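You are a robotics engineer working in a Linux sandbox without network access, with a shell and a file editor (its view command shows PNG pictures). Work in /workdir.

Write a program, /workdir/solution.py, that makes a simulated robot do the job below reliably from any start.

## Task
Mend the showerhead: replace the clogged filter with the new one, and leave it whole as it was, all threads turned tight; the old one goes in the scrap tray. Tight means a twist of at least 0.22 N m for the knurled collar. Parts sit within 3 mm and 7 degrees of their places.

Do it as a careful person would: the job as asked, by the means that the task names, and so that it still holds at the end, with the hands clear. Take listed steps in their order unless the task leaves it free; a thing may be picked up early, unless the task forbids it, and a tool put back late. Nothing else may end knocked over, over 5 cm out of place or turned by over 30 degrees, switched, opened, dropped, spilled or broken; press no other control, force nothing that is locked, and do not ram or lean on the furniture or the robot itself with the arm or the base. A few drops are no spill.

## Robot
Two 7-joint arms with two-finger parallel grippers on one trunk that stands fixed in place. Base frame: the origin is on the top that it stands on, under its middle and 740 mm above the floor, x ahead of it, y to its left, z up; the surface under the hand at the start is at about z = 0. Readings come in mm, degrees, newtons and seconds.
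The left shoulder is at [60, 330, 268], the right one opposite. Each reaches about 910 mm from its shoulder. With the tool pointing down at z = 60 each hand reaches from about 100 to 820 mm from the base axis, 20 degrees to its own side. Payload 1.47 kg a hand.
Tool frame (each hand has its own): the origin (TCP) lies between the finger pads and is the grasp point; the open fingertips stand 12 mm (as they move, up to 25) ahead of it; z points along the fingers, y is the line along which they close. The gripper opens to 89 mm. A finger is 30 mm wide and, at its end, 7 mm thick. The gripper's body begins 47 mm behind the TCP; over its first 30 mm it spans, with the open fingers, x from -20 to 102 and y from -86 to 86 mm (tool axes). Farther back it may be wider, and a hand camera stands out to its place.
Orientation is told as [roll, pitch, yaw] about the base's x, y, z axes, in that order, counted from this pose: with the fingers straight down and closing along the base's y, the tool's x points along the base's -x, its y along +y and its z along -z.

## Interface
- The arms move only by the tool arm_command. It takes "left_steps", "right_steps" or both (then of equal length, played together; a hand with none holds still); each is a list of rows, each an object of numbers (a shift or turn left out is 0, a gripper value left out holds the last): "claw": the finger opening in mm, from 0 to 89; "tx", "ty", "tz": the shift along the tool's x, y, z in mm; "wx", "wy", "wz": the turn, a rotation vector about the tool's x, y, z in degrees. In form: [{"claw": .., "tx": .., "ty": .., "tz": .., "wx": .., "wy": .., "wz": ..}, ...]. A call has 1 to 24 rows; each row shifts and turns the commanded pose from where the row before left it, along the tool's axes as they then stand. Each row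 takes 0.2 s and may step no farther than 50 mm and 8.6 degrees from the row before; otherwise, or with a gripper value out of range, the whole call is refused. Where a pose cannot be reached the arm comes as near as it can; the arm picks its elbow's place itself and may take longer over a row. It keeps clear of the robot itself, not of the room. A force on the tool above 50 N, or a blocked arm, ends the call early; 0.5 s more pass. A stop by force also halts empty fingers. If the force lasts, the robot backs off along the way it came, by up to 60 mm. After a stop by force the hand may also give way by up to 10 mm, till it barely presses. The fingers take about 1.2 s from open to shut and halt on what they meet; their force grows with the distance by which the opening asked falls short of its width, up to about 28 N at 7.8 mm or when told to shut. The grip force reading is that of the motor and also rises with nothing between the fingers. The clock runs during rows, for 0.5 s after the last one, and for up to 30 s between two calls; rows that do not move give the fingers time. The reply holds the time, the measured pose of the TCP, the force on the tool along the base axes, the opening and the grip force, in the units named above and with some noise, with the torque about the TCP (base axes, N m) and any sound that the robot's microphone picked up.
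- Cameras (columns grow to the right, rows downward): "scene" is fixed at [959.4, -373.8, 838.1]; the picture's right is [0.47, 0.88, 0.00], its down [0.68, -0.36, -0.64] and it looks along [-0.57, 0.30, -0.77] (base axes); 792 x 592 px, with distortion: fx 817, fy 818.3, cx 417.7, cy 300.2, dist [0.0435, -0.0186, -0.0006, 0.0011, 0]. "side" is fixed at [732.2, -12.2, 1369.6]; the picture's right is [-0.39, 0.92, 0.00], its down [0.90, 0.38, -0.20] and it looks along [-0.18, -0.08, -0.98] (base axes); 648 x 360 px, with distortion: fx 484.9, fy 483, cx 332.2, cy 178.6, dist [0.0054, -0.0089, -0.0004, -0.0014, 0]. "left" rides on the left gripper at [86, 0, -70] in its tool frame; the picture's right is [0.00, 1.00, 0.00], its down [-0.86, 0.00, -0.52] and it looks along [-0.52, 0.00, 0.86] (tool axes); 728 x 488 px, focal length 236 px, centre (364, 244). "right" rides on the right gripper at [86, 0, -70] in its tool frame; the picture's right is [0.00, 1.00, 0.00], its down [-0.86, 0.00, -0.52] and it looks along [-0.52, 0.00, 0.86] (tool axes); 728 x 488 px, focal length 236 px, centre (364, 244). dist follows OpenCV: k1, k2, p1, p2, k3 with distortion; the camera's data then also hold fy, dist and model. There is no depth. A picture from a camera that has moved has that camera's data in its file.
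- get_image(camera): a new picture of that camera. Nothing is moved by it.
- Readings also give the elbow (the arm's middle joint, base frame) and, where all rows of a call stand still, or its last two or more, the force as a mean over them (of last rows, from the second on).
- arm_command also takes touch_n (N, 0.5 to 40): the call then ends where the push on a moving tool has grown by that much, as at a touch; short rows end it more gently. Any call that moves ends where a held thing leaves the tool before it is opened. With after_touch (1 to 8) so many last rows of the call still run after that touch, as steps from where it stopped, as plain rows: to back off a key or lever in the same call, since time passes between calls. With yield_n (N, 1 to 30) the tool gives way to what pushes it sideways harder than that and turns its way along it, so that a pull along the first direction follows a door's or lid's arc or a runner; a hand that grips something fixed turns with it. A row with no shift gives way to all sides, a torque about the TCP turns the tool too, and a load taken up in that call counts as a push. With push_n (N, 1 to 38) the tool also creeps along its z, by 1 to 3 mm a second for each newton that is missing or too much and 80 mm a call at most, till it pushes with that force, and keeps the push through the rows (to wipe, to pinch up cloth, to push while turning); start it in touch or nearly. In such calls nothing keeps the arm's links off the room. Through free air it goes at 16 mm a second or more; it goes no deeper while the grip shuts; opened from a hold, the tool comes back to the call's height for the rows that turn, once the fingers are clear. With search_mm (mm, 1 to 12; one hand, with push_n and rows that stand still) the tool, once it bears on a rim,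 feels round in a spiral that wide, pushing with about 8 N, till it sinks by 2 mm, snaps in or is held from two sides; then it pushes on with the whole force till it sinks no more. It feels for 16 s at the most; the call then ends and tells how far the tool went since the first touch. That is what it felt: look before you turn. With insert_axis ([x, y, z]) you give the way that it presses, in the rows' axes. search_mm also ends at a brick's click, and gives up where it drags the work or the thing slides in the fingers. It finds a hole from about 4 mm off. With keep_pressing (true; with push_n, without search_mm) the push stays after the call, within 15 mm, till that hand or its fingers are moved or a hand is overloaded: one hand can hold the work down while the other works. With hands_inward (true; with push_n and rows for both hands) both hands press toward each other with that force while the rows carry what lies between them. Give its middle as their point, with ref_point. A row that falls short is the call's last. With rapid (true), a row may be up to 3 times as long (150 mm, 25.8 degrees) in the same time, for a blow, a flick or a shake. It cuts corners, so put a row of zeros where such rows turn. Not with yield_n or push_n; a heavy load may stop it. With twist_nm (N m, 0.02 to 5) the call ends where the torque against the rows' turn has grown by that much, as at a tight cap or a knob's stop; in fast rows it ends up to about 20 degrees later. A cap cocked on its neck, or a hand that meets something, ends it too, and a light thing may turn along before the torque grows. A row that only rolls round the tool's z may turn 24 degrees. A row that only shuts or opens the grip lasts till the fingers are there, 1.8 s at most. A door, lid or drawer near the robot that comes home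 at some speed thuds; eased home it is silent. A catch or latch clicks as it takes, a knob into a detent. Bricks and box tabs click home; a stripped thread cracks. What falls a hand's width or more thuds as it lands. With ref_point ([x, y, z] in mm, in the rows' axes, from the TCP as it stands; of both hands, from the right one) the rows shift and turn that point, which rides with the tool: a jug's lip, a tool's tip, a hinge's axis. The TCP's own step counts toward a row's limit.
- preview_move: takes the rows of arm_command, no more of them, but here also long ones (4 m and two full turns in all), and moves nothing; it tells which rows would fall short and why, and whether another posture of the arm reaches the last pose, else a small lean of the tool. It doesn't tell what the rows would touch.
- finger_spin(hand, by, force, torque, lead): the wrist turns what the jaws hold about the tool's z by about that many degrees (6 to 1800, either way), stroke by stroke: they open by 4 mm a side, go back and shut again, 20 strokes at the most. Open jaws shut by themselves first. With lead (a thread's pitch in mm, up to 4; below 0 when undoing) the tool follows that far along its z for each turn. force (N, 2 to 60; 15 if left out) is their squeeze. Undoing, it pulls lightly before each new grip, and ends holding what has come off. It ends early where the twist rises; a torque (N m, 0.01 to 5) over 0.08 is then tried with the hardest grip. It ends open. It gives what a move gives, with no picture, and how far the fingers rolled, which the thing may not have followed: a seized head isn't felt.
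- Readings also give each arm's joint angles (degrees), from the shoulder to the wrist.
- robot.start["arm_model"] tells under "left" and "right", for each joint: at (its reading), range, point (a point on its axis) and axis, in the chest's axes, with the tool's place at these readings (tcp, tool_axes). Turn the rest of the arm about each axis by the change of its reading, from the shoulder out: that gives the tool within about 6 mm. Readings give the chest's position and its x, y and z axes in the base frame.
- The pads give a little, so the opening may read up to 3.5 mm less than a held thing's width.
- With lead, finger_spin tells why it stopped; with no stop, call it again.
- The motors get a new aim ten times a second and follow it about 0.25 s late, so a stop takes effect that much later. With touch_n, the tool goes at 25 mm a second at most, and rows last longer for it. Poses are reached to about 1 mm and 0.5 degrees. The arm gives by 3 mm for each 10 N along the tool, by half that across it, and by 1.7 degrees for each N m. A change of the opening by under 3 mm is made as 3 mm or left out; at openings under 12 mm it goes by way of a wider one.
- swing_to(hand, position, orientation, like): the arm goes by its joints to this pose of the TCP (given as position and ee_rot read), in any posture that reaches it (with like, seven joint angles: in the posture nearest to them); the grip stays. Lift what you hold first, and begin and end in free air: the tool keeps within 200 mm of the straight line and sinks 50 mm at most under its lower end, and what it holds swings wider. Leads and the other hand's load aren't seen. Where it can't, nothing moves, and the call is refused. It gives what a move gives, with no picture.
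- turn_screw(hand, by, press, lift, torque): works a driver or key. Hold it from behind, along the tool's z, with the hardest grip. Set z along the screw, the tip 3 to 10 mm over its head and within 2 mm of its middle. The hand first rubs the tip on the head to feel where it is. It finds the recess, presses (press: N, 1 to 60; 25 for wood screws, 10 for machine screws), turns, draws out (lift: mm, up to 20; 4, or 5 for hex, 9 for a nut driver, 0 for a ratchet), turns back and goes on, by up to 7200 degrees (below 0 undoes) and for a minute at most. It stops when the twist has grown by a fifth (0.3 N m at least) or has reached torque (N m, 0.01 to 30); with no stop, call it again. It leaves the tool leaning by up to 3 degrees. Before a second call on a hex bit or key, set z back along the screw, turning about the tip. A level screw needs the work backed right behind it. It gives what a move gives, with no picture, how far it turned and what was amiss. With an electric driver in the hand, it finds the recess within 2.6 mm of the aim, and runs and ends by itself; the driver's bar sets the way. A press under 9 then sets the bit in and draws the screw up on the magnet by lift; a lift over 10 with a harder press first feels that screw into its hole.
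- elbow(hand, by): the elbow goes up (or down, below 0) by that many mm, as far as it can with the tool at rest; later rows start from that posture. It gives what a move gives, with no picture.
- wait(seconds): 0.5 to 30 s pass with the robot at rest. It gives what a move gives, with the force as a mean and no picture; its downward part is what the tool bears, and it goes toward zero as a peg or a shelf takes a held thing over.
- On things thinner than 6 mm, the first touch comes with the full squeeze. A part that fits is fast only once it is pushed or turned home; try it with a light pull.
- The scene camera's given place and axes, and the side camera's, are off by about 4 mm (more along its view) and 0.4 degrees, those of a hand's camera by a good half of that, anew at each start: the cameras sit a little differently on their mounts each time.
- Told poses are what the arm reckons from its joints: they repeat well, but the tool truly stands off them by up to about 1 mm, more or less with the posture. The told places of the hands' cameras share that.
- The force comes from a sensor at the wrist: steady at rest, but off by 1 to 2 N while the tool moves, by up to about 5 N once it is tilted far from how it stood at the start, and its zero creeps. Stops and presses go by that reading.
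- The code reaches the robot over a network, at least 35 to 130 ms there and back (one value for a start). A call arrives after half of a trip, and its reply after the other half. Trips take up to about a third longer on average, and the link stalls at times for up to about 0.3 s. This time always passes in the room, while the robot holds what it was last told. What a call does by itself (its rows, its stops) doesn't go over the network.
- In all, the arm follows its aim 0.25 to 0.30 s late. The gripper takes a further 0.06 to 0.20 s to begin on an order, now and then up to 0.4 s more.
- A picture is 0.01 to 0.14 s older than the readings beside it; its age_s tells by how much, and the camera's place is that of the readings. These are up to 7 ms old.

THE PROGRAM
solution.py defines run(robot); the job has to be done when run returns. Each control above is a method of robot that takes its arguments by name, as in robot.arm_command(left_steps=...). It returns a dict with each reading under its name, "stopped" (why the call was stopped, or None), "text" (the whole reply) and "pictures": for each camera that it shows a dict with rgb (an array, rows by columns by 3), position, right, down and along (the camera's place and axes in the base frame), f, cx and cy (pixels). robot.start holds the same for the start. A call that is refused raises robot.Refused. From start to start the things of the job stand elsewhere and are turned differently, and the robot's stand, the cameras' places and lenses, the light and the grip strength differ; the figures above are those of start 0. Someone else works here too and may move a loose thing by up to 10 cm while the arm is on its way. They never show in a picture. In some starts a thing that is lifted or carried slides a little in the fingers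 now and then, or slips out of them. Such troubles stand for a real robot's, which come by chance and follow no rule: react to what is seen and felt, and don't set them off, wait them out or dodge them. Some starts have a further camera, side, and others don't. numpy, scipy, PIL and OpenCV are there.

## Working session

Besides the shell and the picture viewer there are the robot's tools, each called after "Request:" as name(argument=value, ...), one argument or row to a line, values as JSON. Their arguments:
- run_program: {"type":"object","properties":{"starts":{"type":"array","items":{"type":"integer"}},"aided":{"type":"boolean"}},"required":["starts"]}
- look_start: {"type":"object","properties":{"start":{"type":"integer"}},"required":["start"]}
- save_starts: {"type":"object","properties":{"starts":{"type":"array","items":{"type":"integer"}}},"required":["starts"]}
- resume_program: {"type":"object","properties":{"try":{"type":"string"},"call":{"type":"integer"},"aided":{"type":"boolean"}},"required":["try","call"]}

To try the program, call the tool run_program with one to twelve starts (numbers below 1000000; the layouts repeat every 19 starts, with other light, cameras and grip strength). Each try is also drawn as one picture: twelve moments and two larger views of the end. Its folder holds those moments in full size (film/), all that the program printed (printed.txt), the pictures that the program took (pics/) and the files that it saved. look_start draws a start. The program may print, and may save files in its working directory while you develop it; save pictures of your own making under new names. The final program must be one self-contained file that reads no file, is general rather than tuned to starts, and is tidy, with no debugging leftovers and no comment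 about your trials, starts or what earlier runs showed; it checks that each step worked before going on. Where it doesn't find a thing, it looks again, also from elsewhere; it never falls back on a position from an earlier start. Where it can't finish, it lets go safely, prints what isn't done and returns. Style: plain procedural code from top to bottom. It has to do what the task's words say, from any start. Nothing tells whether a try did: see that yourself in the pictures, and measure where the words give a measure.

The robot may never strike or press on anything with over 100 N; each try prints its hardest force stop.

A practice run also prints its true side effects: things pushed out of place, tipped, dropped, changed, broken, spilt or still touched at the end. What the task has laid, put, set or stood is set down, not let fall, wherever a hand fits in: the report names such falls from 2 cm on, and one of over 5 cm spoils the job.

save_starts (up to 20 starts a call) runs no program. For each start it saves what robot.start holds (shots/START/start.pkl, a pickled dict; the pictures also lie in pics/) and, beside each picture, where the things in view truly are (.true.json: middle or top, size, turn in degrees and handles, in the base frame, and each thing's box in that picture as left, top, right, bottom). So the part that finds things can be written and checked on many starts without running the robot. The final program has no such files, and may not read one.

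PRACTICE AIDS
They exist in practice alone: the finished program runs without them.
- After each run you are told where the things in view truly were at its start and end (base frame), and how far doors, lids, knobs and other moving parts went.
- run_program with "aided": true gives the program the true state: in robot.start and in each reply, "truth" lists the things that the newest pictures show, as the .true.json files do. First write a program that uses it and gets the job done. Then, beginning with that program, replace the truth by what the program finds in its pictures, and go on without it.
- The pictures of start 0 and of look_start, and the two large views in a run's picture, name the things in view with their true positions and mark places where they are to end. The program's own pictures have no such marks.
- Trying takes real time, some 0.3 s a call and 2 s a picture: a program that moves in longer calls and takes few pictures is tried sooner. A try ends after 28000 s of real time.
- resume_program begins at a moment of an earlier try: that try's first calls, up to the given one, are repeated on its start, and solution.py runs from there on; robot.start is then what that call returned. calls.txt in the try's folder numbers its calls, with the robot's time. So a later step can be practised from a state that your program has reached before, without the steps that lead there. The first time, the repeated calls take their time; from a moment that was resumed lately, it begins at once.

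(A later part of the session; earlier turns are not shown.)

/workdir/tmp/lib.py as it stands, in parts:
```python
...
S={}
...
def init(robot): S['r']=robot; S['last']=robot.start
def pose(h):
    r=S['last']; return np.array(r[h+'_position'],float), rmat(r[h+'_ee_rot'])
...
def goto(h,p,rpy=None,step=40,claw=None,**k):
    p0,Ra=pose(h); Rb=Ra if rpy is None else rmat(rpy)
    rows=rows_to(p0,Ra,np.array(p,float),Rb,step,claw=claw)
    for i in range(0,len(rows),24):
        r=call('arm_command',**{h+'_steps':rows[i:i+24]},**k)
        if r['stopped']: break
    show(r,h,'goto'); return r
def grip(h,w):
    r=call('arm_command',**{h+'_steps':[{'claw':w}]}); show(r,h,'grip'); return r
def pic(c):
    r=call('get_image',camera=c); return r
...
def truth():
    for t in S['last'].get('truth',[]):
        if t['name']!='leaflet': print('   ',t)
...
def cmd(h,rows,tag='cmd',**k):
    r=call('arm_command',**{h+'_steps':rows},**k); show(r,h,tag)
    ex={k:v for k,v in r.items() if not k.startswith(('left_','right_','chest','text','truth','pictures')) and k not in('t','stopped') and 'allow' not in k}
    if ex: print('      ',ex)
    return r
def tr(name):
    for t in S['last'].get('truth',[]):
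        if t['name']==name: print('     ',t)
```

View /workdir/tmp/a.png

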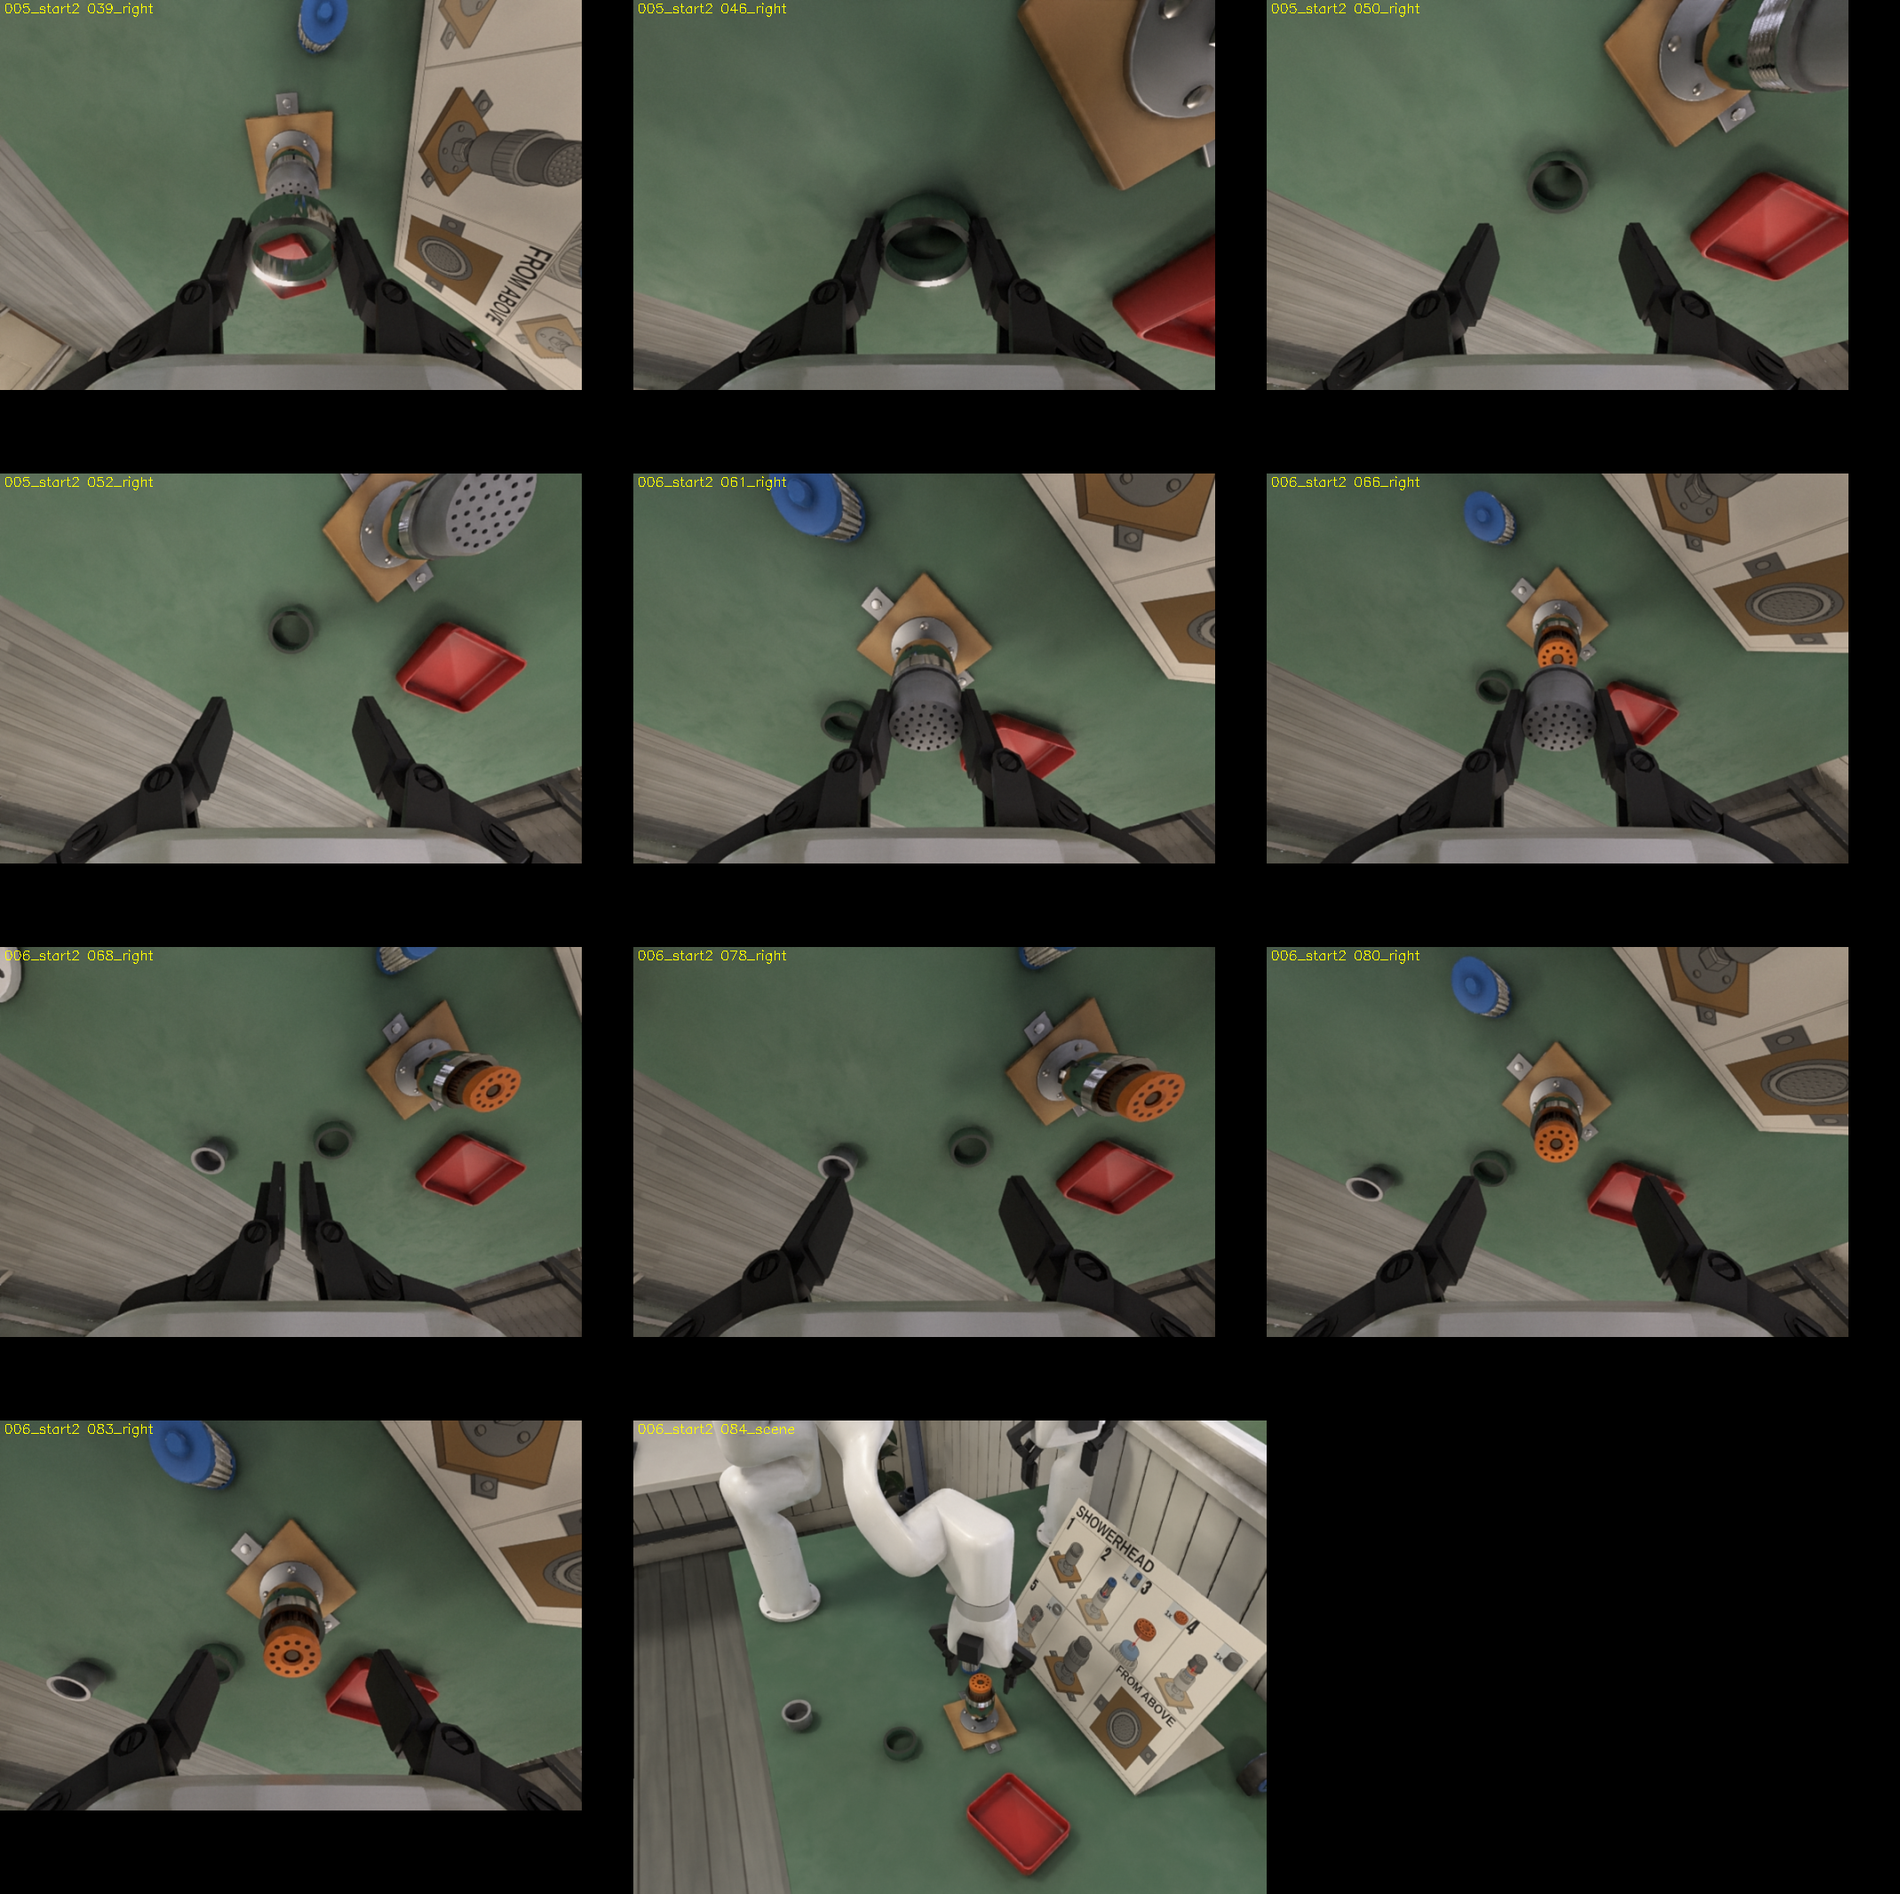

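```bash
cd /workdir; cat >> tmp/lib.py <<'E'
def T(name):
    for t in S['last'].get('truth',[]):
        if t['name']==name: return np.array(t.get('centre',t.get('top')),float)
class Stop(Exception): pass
def go(h,p,rpy=None,**k):
    r=goto(h,p,rpy,**k)
    if r['stopped']: pic(h);pic('scene');truth(); raise Stop()
    return r
E
cat tmp/lib.py > solution.py; cat >> solution.py <<'E'
def park(h,xy,z,opening,H,Y):
    p,R=pose(h)
    d=np.array(xy)-p[:2]; d=p[:2]+d/np.linalg.norm(d)*110
    go(h,[*d,p[2]],step=20); go(h,[*xy,z+12],step=20)
    cmd(h,[{'tz':4}]*5,touch_n=3); pic(h)
    grip(h,opening); p,R=pose(h); go(h,p+[0,0,50]); pic(h); go(h,[*xy,160]); return p
def fetch(h,p,opening,H,zup):
    go(h,[p[0],p[1],160],claw=opening); go(h,p+[0,0,50]); pic(h); go(h,p,step=15); grip(h,0); pic(h)
    go(h,[p[0],p[1],zup],step=20); go(h,[*H,zup],step=20); pic(h)
def run(robot):
    init(robot)
    try: job()
    except Stop: print('STOP')
def job():
    h='right'
    H=T('spray face')[:2]; NF=T('new filter'); TR=T('scrap tray'); Y=[0,0,-45]
    go(h,[*H,200],Y); pic(h)
    for y in (0,-60,-120):
        go(h,[*H,135],[0,0,y]); pic(h)
    z=93
    for i in range(14):
        go(h,[*H,z],[0,0,-125],claw=68,step=15)
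        cmd(h,[{'claw':0}],'shut')
        if i==0:
            for j in range(6): cmd(h,[{'wz':-2},{},{}],'break')
            cmd(h,[{'wz':-18}]*6,'turn')
        else: cmd(h,[{'wz':-20}]*6,'turn')
        if i>=7:
            r=cmd(h,[{'tz':-2}]*5,'pull',touch_n=5)
            if not r['stopped']: break
        z+=0.62
        cmd(h,[{'claw':68}],'open'); cmd(h,[{'wz':20}]*6,'back')
    else: return
    go(h,[*H,145],step=10); pic(h);truth()
    go(h,[*H,145],Y)
    pc=park(h,H+[90,-130],24,76,H,Y)
    go(h,[*H,140],Y,claw=62); pic(h); go(h,[*H,116],step=10); grip(h,0); pic(h); go(h,[*H,150],step=10); pic(h)
    pf=park(h,H+[0,-160],35,62,H,Y)
    go(h,[*H,140],Y,claw=54); pic(h); go(h,[*H,122.5],step=10); grip(h,0); pic(h); go(h,[*H,140],step=10); pic(h); truth()
    pd=park(h,H+[-80,-130],25,54,H,Y)
    go(h,[*H,140],Y,claw=54); pic(h); go(h,[*H,107],step=10); grip(h,0); pic(h); cmd(h,[{'tz':-4}]*12,touch_n=15); pic(h); truth()
    go(h,[*TR[:2],155],step=20); pic(h); go(h,[*TR[:2],80],step=20); cmd(h,[{'tz':4}]*6,touch_n=3); pic(h); grip(h,54); go(h,[*TR[:2],160]); pic(h); truth()
    go(h,[*H,160]); pic(h); go(h,[*H,125]); pic(h); go(h,[*H,160]); truth()
    NF=T('new filter')
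    go(h,[*NF[:2],160]); pic(h); truth(); NF=T('new filter')
    fetch(h,np.array([*NF[:2],63.]),54,H,160)
    cmd(h,[{'tz':4}]*15,touch_n=5); pic(h); truth()
E
```

```text
(no output)
```

Request:
run_program(
  starts=[0],
  aided=true,
)

```text
start 0: the program ran to its end; ended at 189 s after 139 calls; force stops 0; side effects: none; picture: runs/007_start0/film.png
truly, at the start (base frame, mm): new filter middle [269.0, -78.0, 30.0], turned 75.0 degrees; spray face middle [400.0, -75.0, 96.0], turned 0.0 degrees; knurled collar middle [400.0, -75.0, 79.0], turned 0.0 degrees; scrap tray top [696.0, -2.0, 4.0], turned -7.0 degrees; leaflet middle [284.0, 122.0, 133.0], turned 6.0 degrees
truly, at the end (base frame, mm): new filter middle [213.0, -93.0, 30.0], turned 73.0 degrees; diffuser disc middle [321.0, -205.0, 5.0], turned 0.0 degrees; spray face middle [402.0, -236.0, 15.0], turned -4.0 degrees; knurled collar middle [491.0, -206.0, 10.0], turned 81.0 degrees; clogged filter middle [697.0, -2.0, 34.0], turned 0.0 degrees; scrap tray top [696.0, -2.0, 4.0], turned -7.0 degrees; leaflet middle [284.0, 122.0, 133.0], turned 6.0 degrees; scrap tray middle [696.0, -2.0, 14.0], turned -7.0 degrees
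}
    {'name': 'knurled collar', 'centre': [491.0, -206.0, 10.0], 'size': [58.0, 58.0, 20.0], 'yaw': 81.0, 'tilt': 0, 'foot_top_z': [0.0, 20.0]}
    {'name': 'clogged filter', 'centre': [697.0, -2.0, 34.0], 'size': [36.0, 36.0, 60.0], 'yaw': 0.0, 'tilt': 0, 'foot_top_z': [4.0, 64.0]}
    {'name': 'scrap tray', 'top': [696.0, -2.0, 4.0], 'size': [124.0, 94.0], 'yaw': -7.0}
goto t 176.3 p [269.5, -77.3, 159.5] rot [-0.2, 0.0, -45.0] F [-0.3, 0.0, 0.1] T [0.0, -0.05, -0.01] w 54.1 ff 0.1 j [35.0, -23.2, 15.1, 150.8, 7.5, 52.1, -90.7] stop None
goto t 177.4 p [268.7, -78.5, 113.3] rot [-0.3, 0.0, -45.0] F [-0.2, 0.1, 0.4] T [-0.01, -0.03, 0.0] w 54.1 ff 0.0 j [34.8, -17.4, 16.1, 154.8, 7.1, 42.5, -90.1] stop None
goto t 179.1 p [269.4, -77.6, 63.2] rot [-0.3, 0.0, -45.1] F [-0.1, 0.0, 0.0] T [-0.01, -0.02, 0.0] w 54.1 ff 0.0 j [33.8, -8.2, 17.3, 157.2, 4.8, 31.0, -88.2] stop None
grip t 180.8 p [269.3, -77.6, 63.1] rot [-0.2, 0.0, -45.0] F [-0.1, -0.1, 0.2] T [0.01, -0.02, 0.0] w 0.0 ff 16.6 j [33.9, -8.3, 17.3, 157.3, 4.8, 30.9, -88.2] stop None
goto t 182.6 p [268.5, -78.5, 159.8] rot [-0.1, 0.0, -45.0] F [-0.3, 0.2, 0.2] T [-0.03, -0.06, -0.01] w 0.0 ff 17.0 j [35.4, -23.6, 14.7, 151.1, 7.4, 52.1, -90.7] stop None
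goto t 184.9 p [400.0, -75.3, 159.7] rot [-0.3, 0.1, -45.1] F [-0.5, 0.1, 0.1] T [-0.02, -0.08, -0.01] w 0.0 ff 16.5 j [28.2, -3.3, 8.5, 132.5, 0.7, 51.0, -98.6] stop None
cmd t 188.8 p [400.0, -74.6, 99.8] rot [-0.3, 0.1, -45.1] F [-0.4, 0.0, 0.2] T [-0.01, -0.07, 0.0] w 0.0 ff 16.8 j [28.1, 3.3, 8.8, 136.3, -0.7, 40.7, -97.5] stop None
    {'name': 'new filter', 'centre': [213.0, -93.0, 30.0], 'size': [36.0, 36.0, 60.0], 'yaw': 73.0, 'tilt': 0, 'foot_top_z': [0.0, 60.0]}
    {'name': 'diffuser disc', 'centre': [321.0, -205.0, 5.0], 'size': [36.0, 36.0, 9.0], 'yaw': 0.0, 'tilt': 0, 'foot_top_z': [0.0, 9.0]}
    {'name': 'spray face', 'centre': [402.0, -236.0, 15.0], 'size': [49.0, 49.0, 30.0], 'yaw': -4.0, 'tilt': 0, 'foot_top_z': [0.0, 31.0]}
    {'name': 'knurled collar', 'centre': [491.0, -206.0, 10.0], 'size': [58.0, 58.0, 20.0], 'yaw': 81.0, 'tilt': 0, 'foot_top_z': [0.0, 20.0]}
    {'name': 'clogged filter', 'centre': [697.0, -2.0, 34.0], 'size': [36.0, 36.0, 60.0], 'yaw': 0.0, 'tilt': 0, 'foot_top_z': [4.0, 64.0]}
    {'name': 'scrap tray', 'top': [696.0, -2.0, 4.0], 'size': [124.0, 94.0], 'yaw': -7.0}
    {'name': 'scrap tray', 'centre': [696.0, -2.0, 14.0], 'size': [130.0, 100.0, 28.0], 'yaw': -7.0, 'tilt': 0, 'foot_top_z': [0.0, 28.0]}
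```

```bash
cd /workdir; grep -v "^back\|^open\|tray\|^       {'stopped" runs/007_start0/printed.txt | sed 's/ j \[[^]]*\]//;s/ stop None//' | cut -c1-170 ; tail -1 runs/007_start0/calls.txt
```

```text
goto t 2.0 p [399.9, -74.9, 199.6] rot [-0.4, 0.0, -45.3] F [0.0, 0.1, 0.1] T [-0.01, -0.01, -0.01] w 88.9 ff 0.2
goto t 4.1 p [400.2, -74.2, 134.6] rot [0.4, -0.3, 0.4] F [0.4, 0.3, -0.2] T [-0.02, 0.05, 0.0] w 88.9 ff 0.1
goto t 6.5 p [400.0, -76.0, 135.7] rot [-0.1, 0.0, -60.2] F [0.0, -0.1, 0.1] T [0.02, 0.0, -0.01] w 88.9 ff 0.0
goto t 9.0 p [400.2, -74.6, 135.5] rot [0.0, -0.1, -119.9] F [0.0, -0.2, 0.2] T [0.03, 0.0, -0.01] w 88.9 ff 0.1
goto t 10.5 p [400.0, -74.8, 93.1] rot [-0.1, 0.2, -125.0] F [0.0, 0.0, 0.5] T [0.0, -0.01, 0.0] w 68.1 ff 0.0
shut t 12.3 p [399.6, -74.9, 92.6] rot [-0.2, 0.2, -125.0] F [-2.2, 0.8, 0.8] T [-0.04, -0.04, -0.1] w 57.7 ff 27.6
break t 13.6 p [399.6, -74.9, 92.6] rot [-0.2, 0.1, -122.9] F [-0.7, -0.4, 0.5] T [-0.02, -0.04, -0.19] w 57.7 ff 26.6
break t 14.9 p [399.6, -74.9, 92.6] rot [-0.2, 0.1, -121.1] F [-0.5, -0.2, 0.4] T [0.16, 0.11, 0.1] w 57.7 ff 27.4
break t 16.2 p [399.5, -74.9, 92.6] rot [-0.2, 0.1, -118.9] F [-0.1, -0.2, 0.3] T [-0.03, -0.02, -0.08] w 57.7 ff 27.8
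break t 17.5 p [399.5, -74.9, 92.6] rot [-0.2, 0.1, -117.2] F [-0.2, -0.3, 0.3] T [0.12, 0.07, 0.06] w 57.7 ff 27.4
break t 18.8 p [399.5, -74.9, 92.6] rot [-0.2, 0.1, -115.0] F [-0.2, -0.3, 0.3] T [0.05, 0.0, -0.05] w 57.7 ff 27.3
break t 20.1 p [399.5, -74.9, 92.6] rot [-0.1, 0.1, -112.9] F [-0.1, -0.1, 0.4] T [-0.12, -0.08, -0.02] w 57.7 ff 27.0
turn t 21.9 p [399.1, -75.0, 93.2] rot [-0.2, 0.2, -4.9] F [-4.6, -1.3, 3.9] T [-0.22, -0.01, -0.05] w 57.7 ff 27.1
goto t 26.4 p [400.1, -74.9, 93.7] rot [-0.3, 0.4, -124.7] F [-0.1, -0.1, 0.2] T [0.02, -0.01, -0.01] w 67.6 ff 0.2
shut t 28.5 p [399.6, -74.7, 93.8] rot [-0.4, 0.3, -124.9] F [-0.1, -0.3, 0.2] T [0.05, 0.0, -0.04] w 57.7 ff 26.5
turn t 30.4 p [398.9, -74.9, 94.4] rot [-0.2, 0.3, -4.8] F [-4.1, -1.6, 5.0] T [-0.23, 0.04, -0.04] w 57.7 ff 26.7
goto t 34.9 p [399.8, -75.7, 94.5] rot [-0.1, 0.2, -124.9] F [-0.4, 0.0, 0.2] T [0.0, -0.06, -0.01] w 67.6 ff 0.1
shut t 36.9 p [399.3, -75.3, 94.7] rot [-0.2, 0.2, -124.7] F [-2.8, 0.9, 0.8] T [0.06, -0.03, -0.04] w 57.7 ff 26.9
turn t 38.8 p [399.6, -74.9, 95.1] rot [-0.1, 0.3, -4.8] F [-3.4, 1.4, 3.2] T [-0.23, 0.06, 0.03] w 57.7 ff 26.5
goto t 43.3 p [400.1, -74.5, 95.2] rot [-0.1, 0.0, -124.8] F [-0.1, 0.1, 0.2] T [0.0, -0.02, 0.0] w 67.6 ff 0.1
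shut t 45.3 p [399.8, -74.3, 95.2] rot [-0.1, 0.0, -124.7] F [-2.9, 1.1, 1.0] T [0.12, 0.02, 0.02] w 57.7 ff 27.2
turn t 47.2 p [398.5, -74.7, 95.7] rot [-0.2, 0.4, -5.2] F [-5.8, -0.5, 2.6] T [0.08, -0.01, -0.02] w 57.7 ff 27.4
goto t 51.5 p [400.3, -74.8, 95.5] rot [-0.3, 0.1, -124.6] F [-0.1, 0.0, 0.1] T [-0.01, -0.02, -0.01] w 67.6 ff 0.1
shut t 53.3 p [400.1, -74.0, 95.5] rot [-0.4, 0.1, -124.5] F [-2.5, 1.1, 0.9] T [-0.01, -0.04, -0.03] w 57.7 ff 27.6
turn t 55.3 p [398.4, -74.9, 96.3] rot [-0.3, 0.6, -4.6] F [-6.1, -0.3, 5.0] T [-0.2, 0.06, -0.04] w 57.7 ff 26.5
goto t 59.6 p [400.1, -74.9, 96.3] rot [0.0, 0.0, -124.6] F [-0.1, 0.1, 0.2] T [-0.01, -0.01, 0.0] w 68.1 ff 0.2
shut t 61.4 p [399.8, -74.6, 96.6] rot [-0.2, 0.0, -124.9] F [-2.6, 1.1, 0.8] T [0.01, -0.05, -0.03] w 57.7 ff 27.5
turn t 63.4 p [398.7, -74.9, 97.2] rot [-0.2, 0.2, -4.8] F [-3.6, 0.1, 3.3] T [0.0, -0.04, -0.04] w 57.7 ff 27.4
goto t 67.8 p [400.7, -75.7, 97.1] rot [-0.2, -0.1, -124.8] F [-0.2, -0.1, 0.1] T [0.02, -0.03, -0.01] w 67.6 ff 0.1
shut t 69.8 p [399.3, -74.8, 97.2] rot [-0.1, -0.1, -124.8] F [-2.5, 1.0, 0.7] T [0.01, -0.03, -0.03] w 57.7 ff 27.7
turn t 71.7 p [399.0, -74.8, 98.1] rot [-0.1, 0.1, -4.8] F [-3.6, 0.0, 2.9] T [0.01, -0.05, -0.04] w 57.7 ff 27.8
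goto t 76.2 p [399.8, -75.0, 98.4] rot [0.3, 0.4, -124.4] F [-0.2, -0.1, 0.2] T [0.02, -0.04, -0.01] w 67.6 ff 0.2
shut t 78.2 p [399.7, -74.5, 97.9] rot [0.3, 0.4, -124.4] F [-0.5, -0.1, 0.3] T [0.01, -0.04, 0.0] w 57.7 ff 26.7
turn t 80.2 p [398.5, -75.0, 98.5] rot [0.3, 0.0, -4.2] F [-4.8, -2.6, 4.7] T [0.07, -0.01, -0.04] w 57.7 ff 27.3
pull t 81.6 p [398.5, -75.0, 98.5] rot [0.3, 0.0, -4.2] F [-1.8, -0.3, 0.2] T [0.01, -0.05, 0.0] w 57.7 ff 27.0 stop stopped in row 4 (right hand): the force on the tool 
goto t 85.7 p [400.0, -75.1, 98.1] rot [-0.2, -0.1, -124.9] F [-0.3, -0.1, 0.2] T [0.01, -0.04, -0.01] w 67.6 ff 0.0
shut t 87.7 p [399.7, -74.8, 98.3] rot [-0.3, -0.1, -124.9] F [-0.4, -0.1, 0.4] T [0.03, -0.05, -0.01] w 57.7 ff 27.0
turn t 89.6 p [399.1, -74.8, 99.1] rot [-0.2, 0.3, -4.7] F [-3.7, -0.4, 1.7] T [-0.18, 0.05, -0.04] w 57.7 ff 27.1
pull t 91.0 p [399.1, -74.8, 99.1] rot [-0.2, 0.3, -4.6] F [-1.8, -0.1, 0.2] T [0.0, 0.0, -0.01] w 57.7 ff 27.6 stop stopped in row 3 (right hand): the force on the tool 
goto t 95.3 p [399.9, -75.5, 99.0] rot [0.0, 0.2, -125.0] F [-0.2, 0.0, 0.2] T [-0.01, -0.03, -0.01] w 67.6 ff 0.1
shut t 97.3 p [399.3, -75.2, 99.1] rot [0.0, 0.2, -125.0] F [-0.3, -0.2, 0.4] T [0.03, -0.03, -0.01] w 57.7 ff 26.4
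turn t 99.2 p [399.6, -75.4, 99.1] rot [0.0, 0.4, -4.8] F [-0.5, 0.2, 0.5] T [-0.02, -0.05, -0.01] w 57.7 ff 26.6
pull t 100.9 p [399.5, -75.6, 108.7] rot [0.0, 0.4, -5.0] F [-0.3, 0.0, -0.5] T [0.0, -0.05, -0.02] w 57.7 ff 27.0
goto t 102.3 p [399.3, -74.8, 145.2] rot [0.0, 0.4, -4.9] F [-0.4, -0.2, -0.4] T [0.02, -0.07, -0.01] w 57.7 ff 26.6
    {'name': 'new filter', 'centre': [269.0, -78.0, 30.0], 'size': [36.0, 36.0, 60.0], 'yaw': 75.0, 'tilt': 0, 'foot_top_z': [0.0, 60.0]}
    {'name': 'spray face', 'centre': [401.0, -76.0, 96.0], 'size': [49.0, 49.0, 30.0], 'yaw': -4.0, 'tilt': 0, 'foot_top_z': [81.0, 112.0]}
    {'name': 'knurled collar', 'centre': [400.0, -75.0, 131.0], 'size': [58.0, 58.0, 20.0], 'yaw': 121.0, 'tilt': 0, 'foot_top_z': [121.0, 141.0]}
goto t 104.4 p [400.1, -75.1, 145.1] rot [0.1, 0.0, -45.1] F [-0.2, 0.0, -0.2] T [0.0, -0.04, -0.02] w 57.7 ff 26.7
goto t 106.3 p [462.9, -165.2, 145.6] rot [0.1, 0.0, -45.0] F [-0.4, 0.0, -0.2] T [-0.01, -0.05, -0.01] w 57.7 ff 27.1
goto t 108.2 p [490.3, -205.4, 36.1] rot [0.2, 0.0, -45.0] F [-0.3, -0.1, -0.1] T [0.01, -0.04, -0.01] w 57.7 ff 27.2
cmd t 109.8 p [490.2, -205.4, 24.6] rot [0.1, 0.0, -45.0] F [-0.7, -0.4, 0.6] T [-0.02, -0.05, -0.01] w 57.7 ff 27.3 stop stopped in row 5 (right hand): the force on the 
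grip t 111.4 p [490.3, -205.3, 24.6] rot [0.1, 0.0, -45.0] F [-0.4, -0.1, 0.2] T [0.01, -0.07, 0.0] w 75.7 ff 0.1
goto t 112.5 p [489.4, -205.0, 74.6] rot [0.2, -0.1, -45.0] F [-0.4, 0.2, 0.2] T [-0.03, -0.06, -0.01] w 75.7 ff 0.1
goto t 113.9 p [490.4, -205.1, 159.8] rot [0.1, 0.0, -45.0] F [-0.3, -0.1, -0.1] T [0.0, -0.03, -0.01] w 75.7 ff 0.2
goto t 116.2 p [400.6, -75.2, 139.8] rot [0.2, -0.1, -45.0] F [-0.2, 0.1, 0.2] T [-0.02, -0.02, -0.02] w 61.6 ff 0.1
goto t 118.5 p [399.9, -74.8, 116.4] rot [0.2, -0.1, -44.9] F [-0.3, -0.1, 0.1] T [0.02, -0.05, -0.02] w 61.6 ff 0.1
grip t 120.5 p [399.9, -74.9, 116.3] rot [0.2, -0.1, -44.9] F [-0.3, -0.2, 0.2] T [0.02, -0.04, -0.01] w 43.7 ff 26.9
goto t 122.2 p [399.5, -75.1, 150.1] rot [0.2, -0.1, -45.0] F [-0.3, -0.1, 0.1] T [0.03, -0.05, -0.01] w 43.7 ff 27.4
goto t 124.3 p [400.1, -185.7, 150.2] rot [0.2, -0.1, -45.0] F [-0.2, -0.2, 0.0] T [0.02, -0.04, -0.01] w 43.7 ff 27.1
goto t 126.2 p [400.5, -234.8, 47.2] rot [0.2, -0.1, -44.9] F [-0.2, -0.1, -0.1] T [0.02, -0.05, -0.01] w 43.7 ff 27.3
cmd t 127.8 p [400.7, -234.6, 35.5] rot [0.2, -0.1, -45.0] F [-0.4, 0.0, 0.7] T [-0.01, -0.05, -0.01] w 43.7 ff 27.2 stop stopped in row 5 (right hand): the force on the 
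grip t 129.4 p [400.8, -234.6, 35.4] rot [0.2, -0.1, -44.9] F [-0.2, 0.0, 0.1] T [0.01, -0.04, -0.01] w 61.6 ff 0.1
goto t 130.5 p [399.7, -234.4, 85.2] rot [0.2, -0.1, -45.0] F [-0.3, -0.1, -0.3] T [0.02, -0.03, -0.01] w 61.6 ff 0.0
goto t 131.8 p [400.1, -235.2, 160.5] rot [0.3, -0.2, -44.9] F [-0.3, -0.3, 0.6] T [0.04, -0.03, -0.02] w 61.6 ff 0.0
goto t 134.3 p [400.3, -75.2, 139.6] rot [-0.2, 0.0, -45.1] F [-0.3, 0.1, 0.0] T [-0.01, -0.04, 0.0] w 53.6 ff 0.1
goto t 135.5 p [400.1, -75.1, 122.1] rot [-0.2, 0.0, -45.0] F [-0.5, 0.1, 0.3] T [-0.01, -0.08, 0.0] w 53.6 ff 0.1
grip t 137.8 p [400.6, -74.3, 122.0] rot [-0.2, 0.0, -45.1] F [-0.5, -0.4, 0.4] T [0.01, -0.06, -0.01] w 34.8 ff 27.7
goto t 139.1 p [399.7, -75.1, 139.8] rot [-0.2, 0.0, -45.1] F [-0.4, -0.1, -0.2] T [0.01, -0.08, -0.01] w 34.8 ff 28.2
    {'name': 'new filter', 'centre': [269.0, -78.0, 30.0], 'size': [36.0, 36.0, 60.0], 'yaw': 75.0, 'tilt': 0, 'foot_top_z': [0.0, 60.0]}
    {'name': 'diffuser disc', 'centre': [400.0, -75.0, 119.0], 'size': [36.0, 36.0, 9.0], 'yaw': 0.0, 'tilt': 0, 'foot_top_z': [115.0, 124.0]}
    {'name': 'spray face', 'centre': [402.0, -236.0, 15.0], 'size': [49.0, 49.0, 30.0], 'yaw': -4.0, 'tilt': 0, 'foot_top_z': [0.0, 31.0]}
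    {'name': 'knurled collar', 'centre': [491.0, -206.0, 10.0], 'size': [58.0, 58.0, 20.0], 'yaw': 81.0, 'tilt': 0, 'foot_top_z': [0.0, 20.0]}
    {'name': 'clogged filter', 'centre': [400.0, -75.0, 74.0], 'size': [36.0, 36.0, 60.0], 'yaw': 0.0, 'tilt': 0, 'foot_top_z': [44.0, 104.0]}
goto t 141.1 p [341.9, -169.0, 139.3] rot [-0.2, 0.0, -45.1] F [-0.4, 0.2, 0.1] T [-0.03, -0.07, -0.01] w 34.8 ff 28.3
goto t 143.0 p [319.9, -205.5, 36.9] rot [-0.2, 0.0, -45.0] F [-0.5, -0.1, -0.2] T [0.02, -0.06, 0.0] w 34.8 ff 27.9
cmd t 144.7 p [320.7, -204.9, 25.2] rot [-0.2, 0.0, -45.1] F [-0.1, 0.3, 0.3] T [-0.04, -0.03, -0.01] w 34.8 ff 28.1 stop stopped in row 5 (right hand): the force on the 
grip t 146.2 p [320.6, -205.0, 25.1] rot [-0.2, 0.0, -45.1] F [-0.3, 0.1, 0.2] T [-0.01, -0.04, -0.01] w 54.1 ff 0.1
goto t 147.3 p [320.1, -204.6, 75.6] rot [-0.1, 0.0, -45.0] F [-0.1, 0.0, 0.1] T [0.0, -0.03, -0.01] w 54.1 ff 0.1
goto t 148.7 p [319.9, -205.7, 159.2] rot [-0.1, 0.0, -45.1] F [-0.5, 0.2, 0.3] T [-0.03, -0.08, 0.0] w 54.1 ff 0.1
goto t 151.0 p [399.9, -75.8, 140.3] rot [-0.2, 0.0, -45.1] F [-0.4, 0.1, 0.1] T [-0.01, -0.06, 0.0] w 54.1 ff 0.0
goto t 153.5 p [400.4, -73.9, 107.2] rot [-0.2, 0.0, -45.0] F [-0.2, 0.2, 0.3] T [-0.02, -0.04, -0.01] w 54.1 ff 0.2
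grip t 155.0 p [400.3, -74.0, 107.1] rot [-0.2, 0.0, -45.1] F [-0.8, -0.3, 0.7] T [-0.03, -0.04, -0.01] w 34.1 ff 28.6
cmd t 158.2 p [400.8, -74.1, 155.5] rot [-0.1, 0.0, -45.1] F [-0.3, 0.1, -0.5] T [-0.02, -0.05, -0.01] w 34.1 ff 28.1
    {'name': 'new filter', 'centre': [269.0, -78.0, 30.0], 'size': [36.0, 36.0, 60.0], 'yaw': 75.0, 'tilt': 0, 'foot_top_z': [0.0, 60.0]}
    {'name': 'diffuser disc', 'centre': [321.0, -205.0, 5.0], 'size': [36.0, 36.0, 9.0], 'yaw': 0.0, 'tilt': 0, 'foot_top_z': [0.0, 9.0]}
    {'name': 'spray face', 'centre': [402.0, -236.0, 15.0], 'size': [49.0, 49.0, 30.0], 'yaw': -4.0, 'tilt': 0, 'foot_top_z': [0.0, 31.0]}
    {'name': 'knurled collar', 'centre': [491.0, -206.0, 10.0], 'size': [58.0, 58.0, 20.0], 'yaw': 81.0, 'tilt': 0, 'foot_top_z': [0.0, 20.0]}
    {'name': 'clogged filter', 'centre': [401.0, -74.0, 122.0], 'size': [36.0, 36.0, 60.0], 'yaw': 0.0, 'tilt': 1, 'foot_top_z': [92.0, 152.0]}
goto t 162.3 p [690.1, -2.3, 153.9] rot [-0.2, 0.0, -45.1] F [-0.4, 0.0, 0.0] T [-0.02, -0.07, -0.01] w 34.1 ff 27.5
goto t 164.2 p [696.3, -2.3, 79.2] rot [-0.2, 0.1, -45.1] F [-0.3, 0.3, 0.0] T [-0.04, -0.05, 0.0] w 34.1 ff 27.7
cmd t 165.9 p [696.1, -2.0, 66.9] rot [-0.1, 0.0, -45.1] F [-0.2, 0.1, 0.6] T [-0.05, -0.07, -0.01] w 34.1 ff 28.0 stop stopped in row 5 (right hand): the force on the to
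grip t 167.4 p [696.1, -2.0, 66.8] rot [-0.2, 0.1, -45.1] F [-0.3, 0.1, 0.1] T [-0.03, -0.04, -0.01] w 54.1 ff 0.0
goto t 168.7 p [694.0, -2.5, 138.5] rot [-0.1, 0.1, -45.1] F [-0.3, -0.3, 0.3] T [0.05, -0.04, -0.02] w 54.1 ff 0.0
    {'name': 'new filter', 'centre': [269.0, -78.0, 30.0], 'size': [36.0, 36.0, 60.0], 'yaw': 75.0, 'tilt': 0, 'foot_top_z': [0.0, 60.0]}
    {'name': 'spray face', 'centre': [402.0, -236.0, 15.0], 'size': [49.0, 49.0, 30.0], 'yaw': -4.0, 'tilt': 0, 'foot_top_z': [0.0, 31.0]}
    {'name': 'knurled collar', 'centre': [491.0, -206.0, 10.0], 'size': [58.0, 58.0, 20.0], 'yaw': 81.0, 'tilt': 0, 'foot_top_z': [0.0, 20.0]}
    {'name': 'clogged filter', 'centre': [697.0, -2.0, 34.0], 'size': [36.0, 36.0, 60.0], 'yaw': 0.0, 'tilt': 0, 'foot_top_z': [4.0, 64.0]}
    {'name': 'tape measure', 'centre': [681.0, 295.0, 33.0], 'size': [72.0, 32.0, 67.0], 'yaw': 87.0, 'tilt': 1, 'foot_top_z': [0.0, 67.0]}
    {'name': 'small spray bottle', 'centre': [940.0, 335.0, 112.0], 'size': [99.0, 52.0, 225.0], 'yaw': -20.0, 'tilt': 0, 'foot_top_z': [0.0, 225.0]}
goto t 171.6 p [400.0, -76.3, 160.3] rot [-0.1, 0.0, -45.0] F [-0.2, -0.1, 0.2] T [0.02, -0.03, 0.0] w 54.1 ff 0.0
goto t 172.7 p [401.3, -74.8, 125.4] rot [-0.2, 0.0, -45.0] F [-0.1, 0.0, 0.4] T [0.0, -0.03, -0.01] w 54.1 ff 0.0
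goto t 173.8 p [399.0, -75.3, 159.1] rot [-0.1, 0.0, -45.0] F [-0.1, 0.0, 0.0] T [-0.01, -0.02, -0.01] w 54.1 ff 0.1
    {'name': 'new filter', 'centre': [269.0, -78.0, 30.0], 'size': [36.0, 36.0, 60.0], 'yaw': 75.0, 'tilt': 0, 'foot_top_z': [0.0, 60.0]}
    {'name': 'diffuser disc', 'centre': [321.0, -205.0, 5.0], 'size': [36.0, 36.0, 9.0], 'yaw': 0.0, 'tilt': 0, 'foot_top_z': [0.0, 9.0]}
    {'name': 'spray face', 'centre': [402.0, -236.0, 15.0], 'size': [49.0, 49.0, 30.0], 'yaw': -4.0, 'tilt': 0, 'foot_top_z': [0.0, 31.0]}
    {'name': 'knurled collar', 'centre': [491.0, -206.0, 10.0], 'size': [58.0, 58.0, 20.0], 'yaw': 81.0, 'tilt': 0, 'foot_top_z': [0.0, 20.0]}
    {'name': 'clogged filter', 'centre': [697.0, -2.0, 34.0], 'size': [36.0, 36.0, 60.0], 'yaw': 0.0, 'tilt': 0, 'foot_top_z': [4.0, 64.0]}
goto t 175.2 p [268.9, -78.6, 160.7] rot [-0.1, -0.1, -45.0] F [-0.4, 0.0, 0.1] T [-0.01, -0.06, -0.01] w 54.1 ff 0.1
    {'name': 'new filter', 'centre': [269.0, -78.0, 30.0], 'size': [36.0, 36.0, 60.0], 'yaw': 75.0, 'tilt': 0, 'foot_top_z': [0.0, 60.0]}
    {'name': 'diffuser disc', 'centre': [321.0, -205.0, 5.0], 'size': [36.0, 36.0, 9.0], 'yaw': 0.0, 'tilt': 0, 'foot_top_z': [0.0, 9.0]}
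    {'name': 'spray face', 'centre': [402.0, -236.0, 15.0], 'size': [49.0, 49.0, 30.0], 'yaw': -4.0, 'tilt': 0, 'foot_top_z': [0.0, 31.0]}
    {'name': 'knurled collar', 'centre': [491.0, -206.0, 10.0], 'size': [58.0, 58.0, 20.0], 'yaw': 81.0, 'tilt': 0, 'foot_top_z': [0.0, 20.0]}
    {'name': 'clogged filter', 'centre': [697.0, -2.0, 34.0], 'size': [36.0, 36.0, 60.0], 'yaw': 0.0, 'tilt': 0, 'foot_top_z': [4.0, 64.0]}
goto t 176.3 p [269.5, -77.3, 159.5] rot [-0.2, 0.0, -45.0] F [-0.3, 0.0, 0.1] T [0.0, -0.05, -0.01] w 54.1 ff 0.1
goto t 177.4 p [268.7, -78.5, 113.3] rot [-0.3, 0.0, -45.0] F [-0.2, 0.1, 0.4] T [-0.01, -0.03, 0.0] w 54.1 ff 0.0
goto t 179.1 p [269.4, -77.6, 63.2] rot [-0.3, 0.0, -45.1] F [-0.1, 0.0, 0.0] T [-0.01, -0.02, 0.0] w 54.1 ff 0.0
grip t 180.8 p [269.3, -77.6, 63.1] rot [-0.2, 0.0, -45.0] F [-0.1, -0.1, 0.2] T [0.01, -0.02, 0.0] w 0.0 ff 16.6
goto t 182.6 p [268.5, -78.5, 159.8] rot [-0.1, 0.0, -45.0] F [-0.3, 0.2, 0.2] T [-0.03, -0.06, -0.01] w 0.0 ff 17.0
goto t 184.9 p [400.0, -75.3, 159.7] rot [-0.3, 0.1, -45.1] F [-0.5, 0.1, 0.1] T [-0.02, -0.08, -0.01] w 0.0 ff 16.5
cmd t 188.8 p [400.0, -74.6, 99.8] rot [-0.3, 0.1, -45.1] F [-0.4, 0.0, 0.2] T [-0.01, -0.07, 0.0] w 0.0 ff 16.8
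    {'name': 'new filter', 'centre': [213.0, -93.0, 30.0], 'size': [36.0, 36.0, 60.0], 'yaw': 73.0, 'tilt': 0, 'foot_top_z': [0.0, 60.0]}
    {'name': 'diffuser disc', 'centre': [321.0, -205.0, 5.0], 'size': [36.0, 36.0, 9.0], 'yaw': 0.0, 'tilt': 0, 'foot_top_z': [0.0, 9.0]}
    {'name': 'spray face', 'centre': [402.0, -236.0, 15.0], 'size': [49.0, 49.0, 30.0], 'yaw': -4.0, 'tilt': 0, 'foot_top_z': [0.0, 31.0]}
    {'name': 'knurled collar', 'centre': [491.0, -206.0, 10.0], 'size': [58.0, 58.0, 20.0], 'yaw': 81.0, 'tilt': 0, 'foot_top_z': [0.0, 20.0]}
    {'name': 'clogged filter', 'centre': [697.0, -2.0, 34.0], 'size': [36.0, 36.0, 60.0], 'yaw': 0.0, 'tilt': 0, 'foot_top_z': [4.0, 64.0]}
139 188.9 s get_image
```

```bash
cd /workdir; 
cat tmp/lib.py > solution.py; cat >> solution.py <<'E'
def fetch(h,p,opening,H,zup):
    go(h,[p[0],p[1],160],claw=opening); go(h,p+[0,0,50]); pic(h); go(h,p,step=15); go(h,p); grip(h,0); pic(h)
    go(h,[p[0],p[1],zup],step=20); go(h,[*H,zup],step=20); go(h,[*H,zup]); pic(h)
def run(robot):
    init(robot)
    try: job()
    except Stop: print('STOP')
def job():
    h='right'
    H=np.array([400,-74.8]); Y=[0,0,-45]
    go(h,[*H,160],claw=54)
    fetch(h,np.array([213,-93,63.]),54,H,160)
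    cmd(h,[{'tz':4}]*15,touch_n=5); pic(h); tr('new filter')
    grip(h,54); go(h,[*H,160]); pic(h); tr('new filter')
    fetch(h,np.array([320.6,-205,25.1]),54,H,140)
    cmd(h,[{'tz':2}]*15,touch_n=5); pic(h); tr('diffuser disc')
    grip(h,54); go(h,[*H,160]); pic(h); tr('diffuser disc')
    fetch(h,np.array([401,-235,35.4]),62,H,150)
    cmd(h,[{'tz':3}]*15,touch_n=5); pic(h); tr('spray face')
    grip(h,62); go(h,[*H,160]); pic(h); tr('spray face')
    fetch(h,np.array([490.3,-205.3,24.6]),76,H,145)
    go(h,[*H,145],[0,0,-5]);go(h,[*H,145],[0,0,-5])
    cmd(h,[{'tz':4}]*15,touch_n=5); pic(h); tr('knurled collar')
    for i in range(13):
        r=cmd(h,[{'wz':12}]*10,'turn',twist_nm=0.3,push_n=4); pic(h); tr('knurled collar')
        if r['stopped']: break
        cmd(h,[{'claw':68}],'open'); p,R=pose(h); go(h,[*H,p[2]],[0,0,-5]); cmd(h,[{'claw':0}],'shut')
    truth()
E
```

```text
(no output)
```

Request:
resume_program(
  try="007_start0",
  call=139,
  aided=true,
)

```text
start 0: the program ran to its end; ended at 322 s after 91 calls; force stops 0; side effects: shower face is still touched; picture: runs/008_start0/film.png
truly, at the start (base frame, mm): new filter middle [269.0, -78.0, 30.0], turned 75.0 degrees; spray face middle [400.0, -75.0, 96.0], turned 0.0 degrees; knurled collar middle [400.0, -75.0, 79.0], turned 0.0 degrees; scrap tray top [696.0, -2.0, 4.0], turned -7.0 degrees; leaflet middle [284.0, 122.0, 133.0], turned 6.0 degrees
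truly, at the end (base frame, mm): new filter middle [401.0, -75.0, 74.0], turned 73.0 degrees; spray face middle [401.0, -75.0, 96.0], turned -32.0 degrees; knurled collar middle [400.0, -75.0, 82.0], turned -32.0 degrees; clogged filter middle [697.0, -2.0, 34.0], turned 0.0 degrees; scrap tray top [696.0, -2.0, 4.0], turned -7.0 degrees; leaflet middle [284.0, 122.0, 133.0], turned 6.0 degrees; scrap tray middle [696.0, -2.0, 14.0], turned -7.0 degrees
truly, parts that move: small spray bottle trigger turns from 0 (shut) to 20 (open) degrees: -0 at the start, -0 to -0 on the way, -0 at the end
] F [-0.6, -0.3, 0.3] T [0.03, -0.1, -0.02] w 68.4 ff 0.1 j [24.9, 3.0, 11.9, 137.1, -1.1, 40.6, -17.3] stop None
goto t 306.6 p [407.4, -69.5, 100.9] rot [1.1, -0.6, -5.0] F [-2.1, -2.5, -0.3] T [-0.01, -0.12, -0.04] w 68.9 ff 1.1 j [19.5, 4.1, 17.2, 135.8, -1.2, 39.1, -137.4] stop None
shut t 308.6 p [407.7, -75.6, 101.8] rot [0.2, -0.2, -5.3] F [-3.5, -15.5, 5.1] T [-0.42, -0.09, 0.14] w 55.9 ff 27.9 j [19.4, 3.9, 16.8, 135.6, -1.7, 40.4, -137.3] stop None
turn t 311.4 p [398.7, -76.4, 100.8] rot [-0.6, -0.8, -125.2] F [-17.0, -14.6, -1.2] T [-0.29, 0.18, 0.04] w 55.9 ff 28.1 j [23.5, 3.2, 13.3, 136.1, -0.7, 41.7, -17.6] stop None
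      {'name': 'knurled collar', 'centre': [400.0, -75.0, 82.0], 'size': [58.0, 58.0, 20.0], 'yaw': -20.0, 'tilt': 0, 'foot_top_z': [72.0, 92.0]}
open t 313.4 p [398.6, -76.5, 100.8] rot [-0.6, -0.7, -125.2] F [-0.8, -0.2, 0.3] T [0.03, -0.12, -0.01] w 68.4 ff 0.0 j [23.4, 3.2, 13.3, 136.2, -0.6, 41.6, -17.6] stop None
goto t 317.3 p [408.3, -68.6, 107.6] rot [1.0, -1.4, -4.7] F [-1.9, -3.5, 1.3] T [-0.06, -0.08, -0.02] w 69.2 ff 1.9 j [19.2, 3.1, 17.7, 135.7, -1.7, 39.7, -137.1] stop None
shut t 319.4 p [408.9, -76.0, 110.3] rot [0.3, -1.1, -5.0] F [-6.7, -18.3, 11.4] T [-0.49, 0.16, 0.15] w 54.9 ff 27.0 j [18.9, 2.5, 17.3, 135.7, -1.9, 40.9, -137.3] stop None
turn t 321.6 p [399.6, -67.5, 116.1] rot [0.1, 0.6, -82.0] F [-5.1, -1.4, 1.3] T [0.03, 0.02, -0.08] w 43.7 ff 27.6 j [21.0, 1.7, 16.6, 135.2, -0.1, 42.7, -60.4] stop stopped in row 8 (right hand): the held thing left the tool; the commanded pose is now the measured one
       {'stopped in row 8 (right hand)': 'the held thing left the tool; the commanded pose is now the measured one'}
      {'name': 'knurled collar', 'centre': [400.0, -75.0, 82.0], 'size': [58.0, 58.0, 20.0], 'yaw': -32.0, 'tilt': 0, 'foot_top_z': [72.0, 92.0]}
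    {'name': 'new filter', 'centre': [401.0, -75.0, 74.0], 'size': [36.0, 36.0, 60.0], 'yaw': 73.0, 'tilt': 0, 'foot_top_z': [44.0, 104.0]}
    {'name': 'spray face', 'centre': [401.0, -75.0, 96.0], 'size': [49.0, 49.0, 30.0], 'yaw': -32.0, 'tilt': 0, 'foot_top_z': [81.0, 112.0]}
    {'name': 'knurled collar', 'centre': [400.0, -75.0, 82.0], 'size': [58.0, 58.0, 20.0], 'yaw': -32.0, 'tilt': 0, 'foot_top_z': [72.0, 92.0]}
    {'name': 'scrap tray', 'top': [696.0, -2.0, 4.0], 'size': [124.0, 94.0], 'yaw': -7.0}
    {'name': 'scrap tray', 'centre': [696.0, -2.0, 14.0], 'size': [130.0, 100.0, 28.0], 'yaw': -7.0, 'tilt': 0, 'foot_top_z': [0.0, 28.0]}
```

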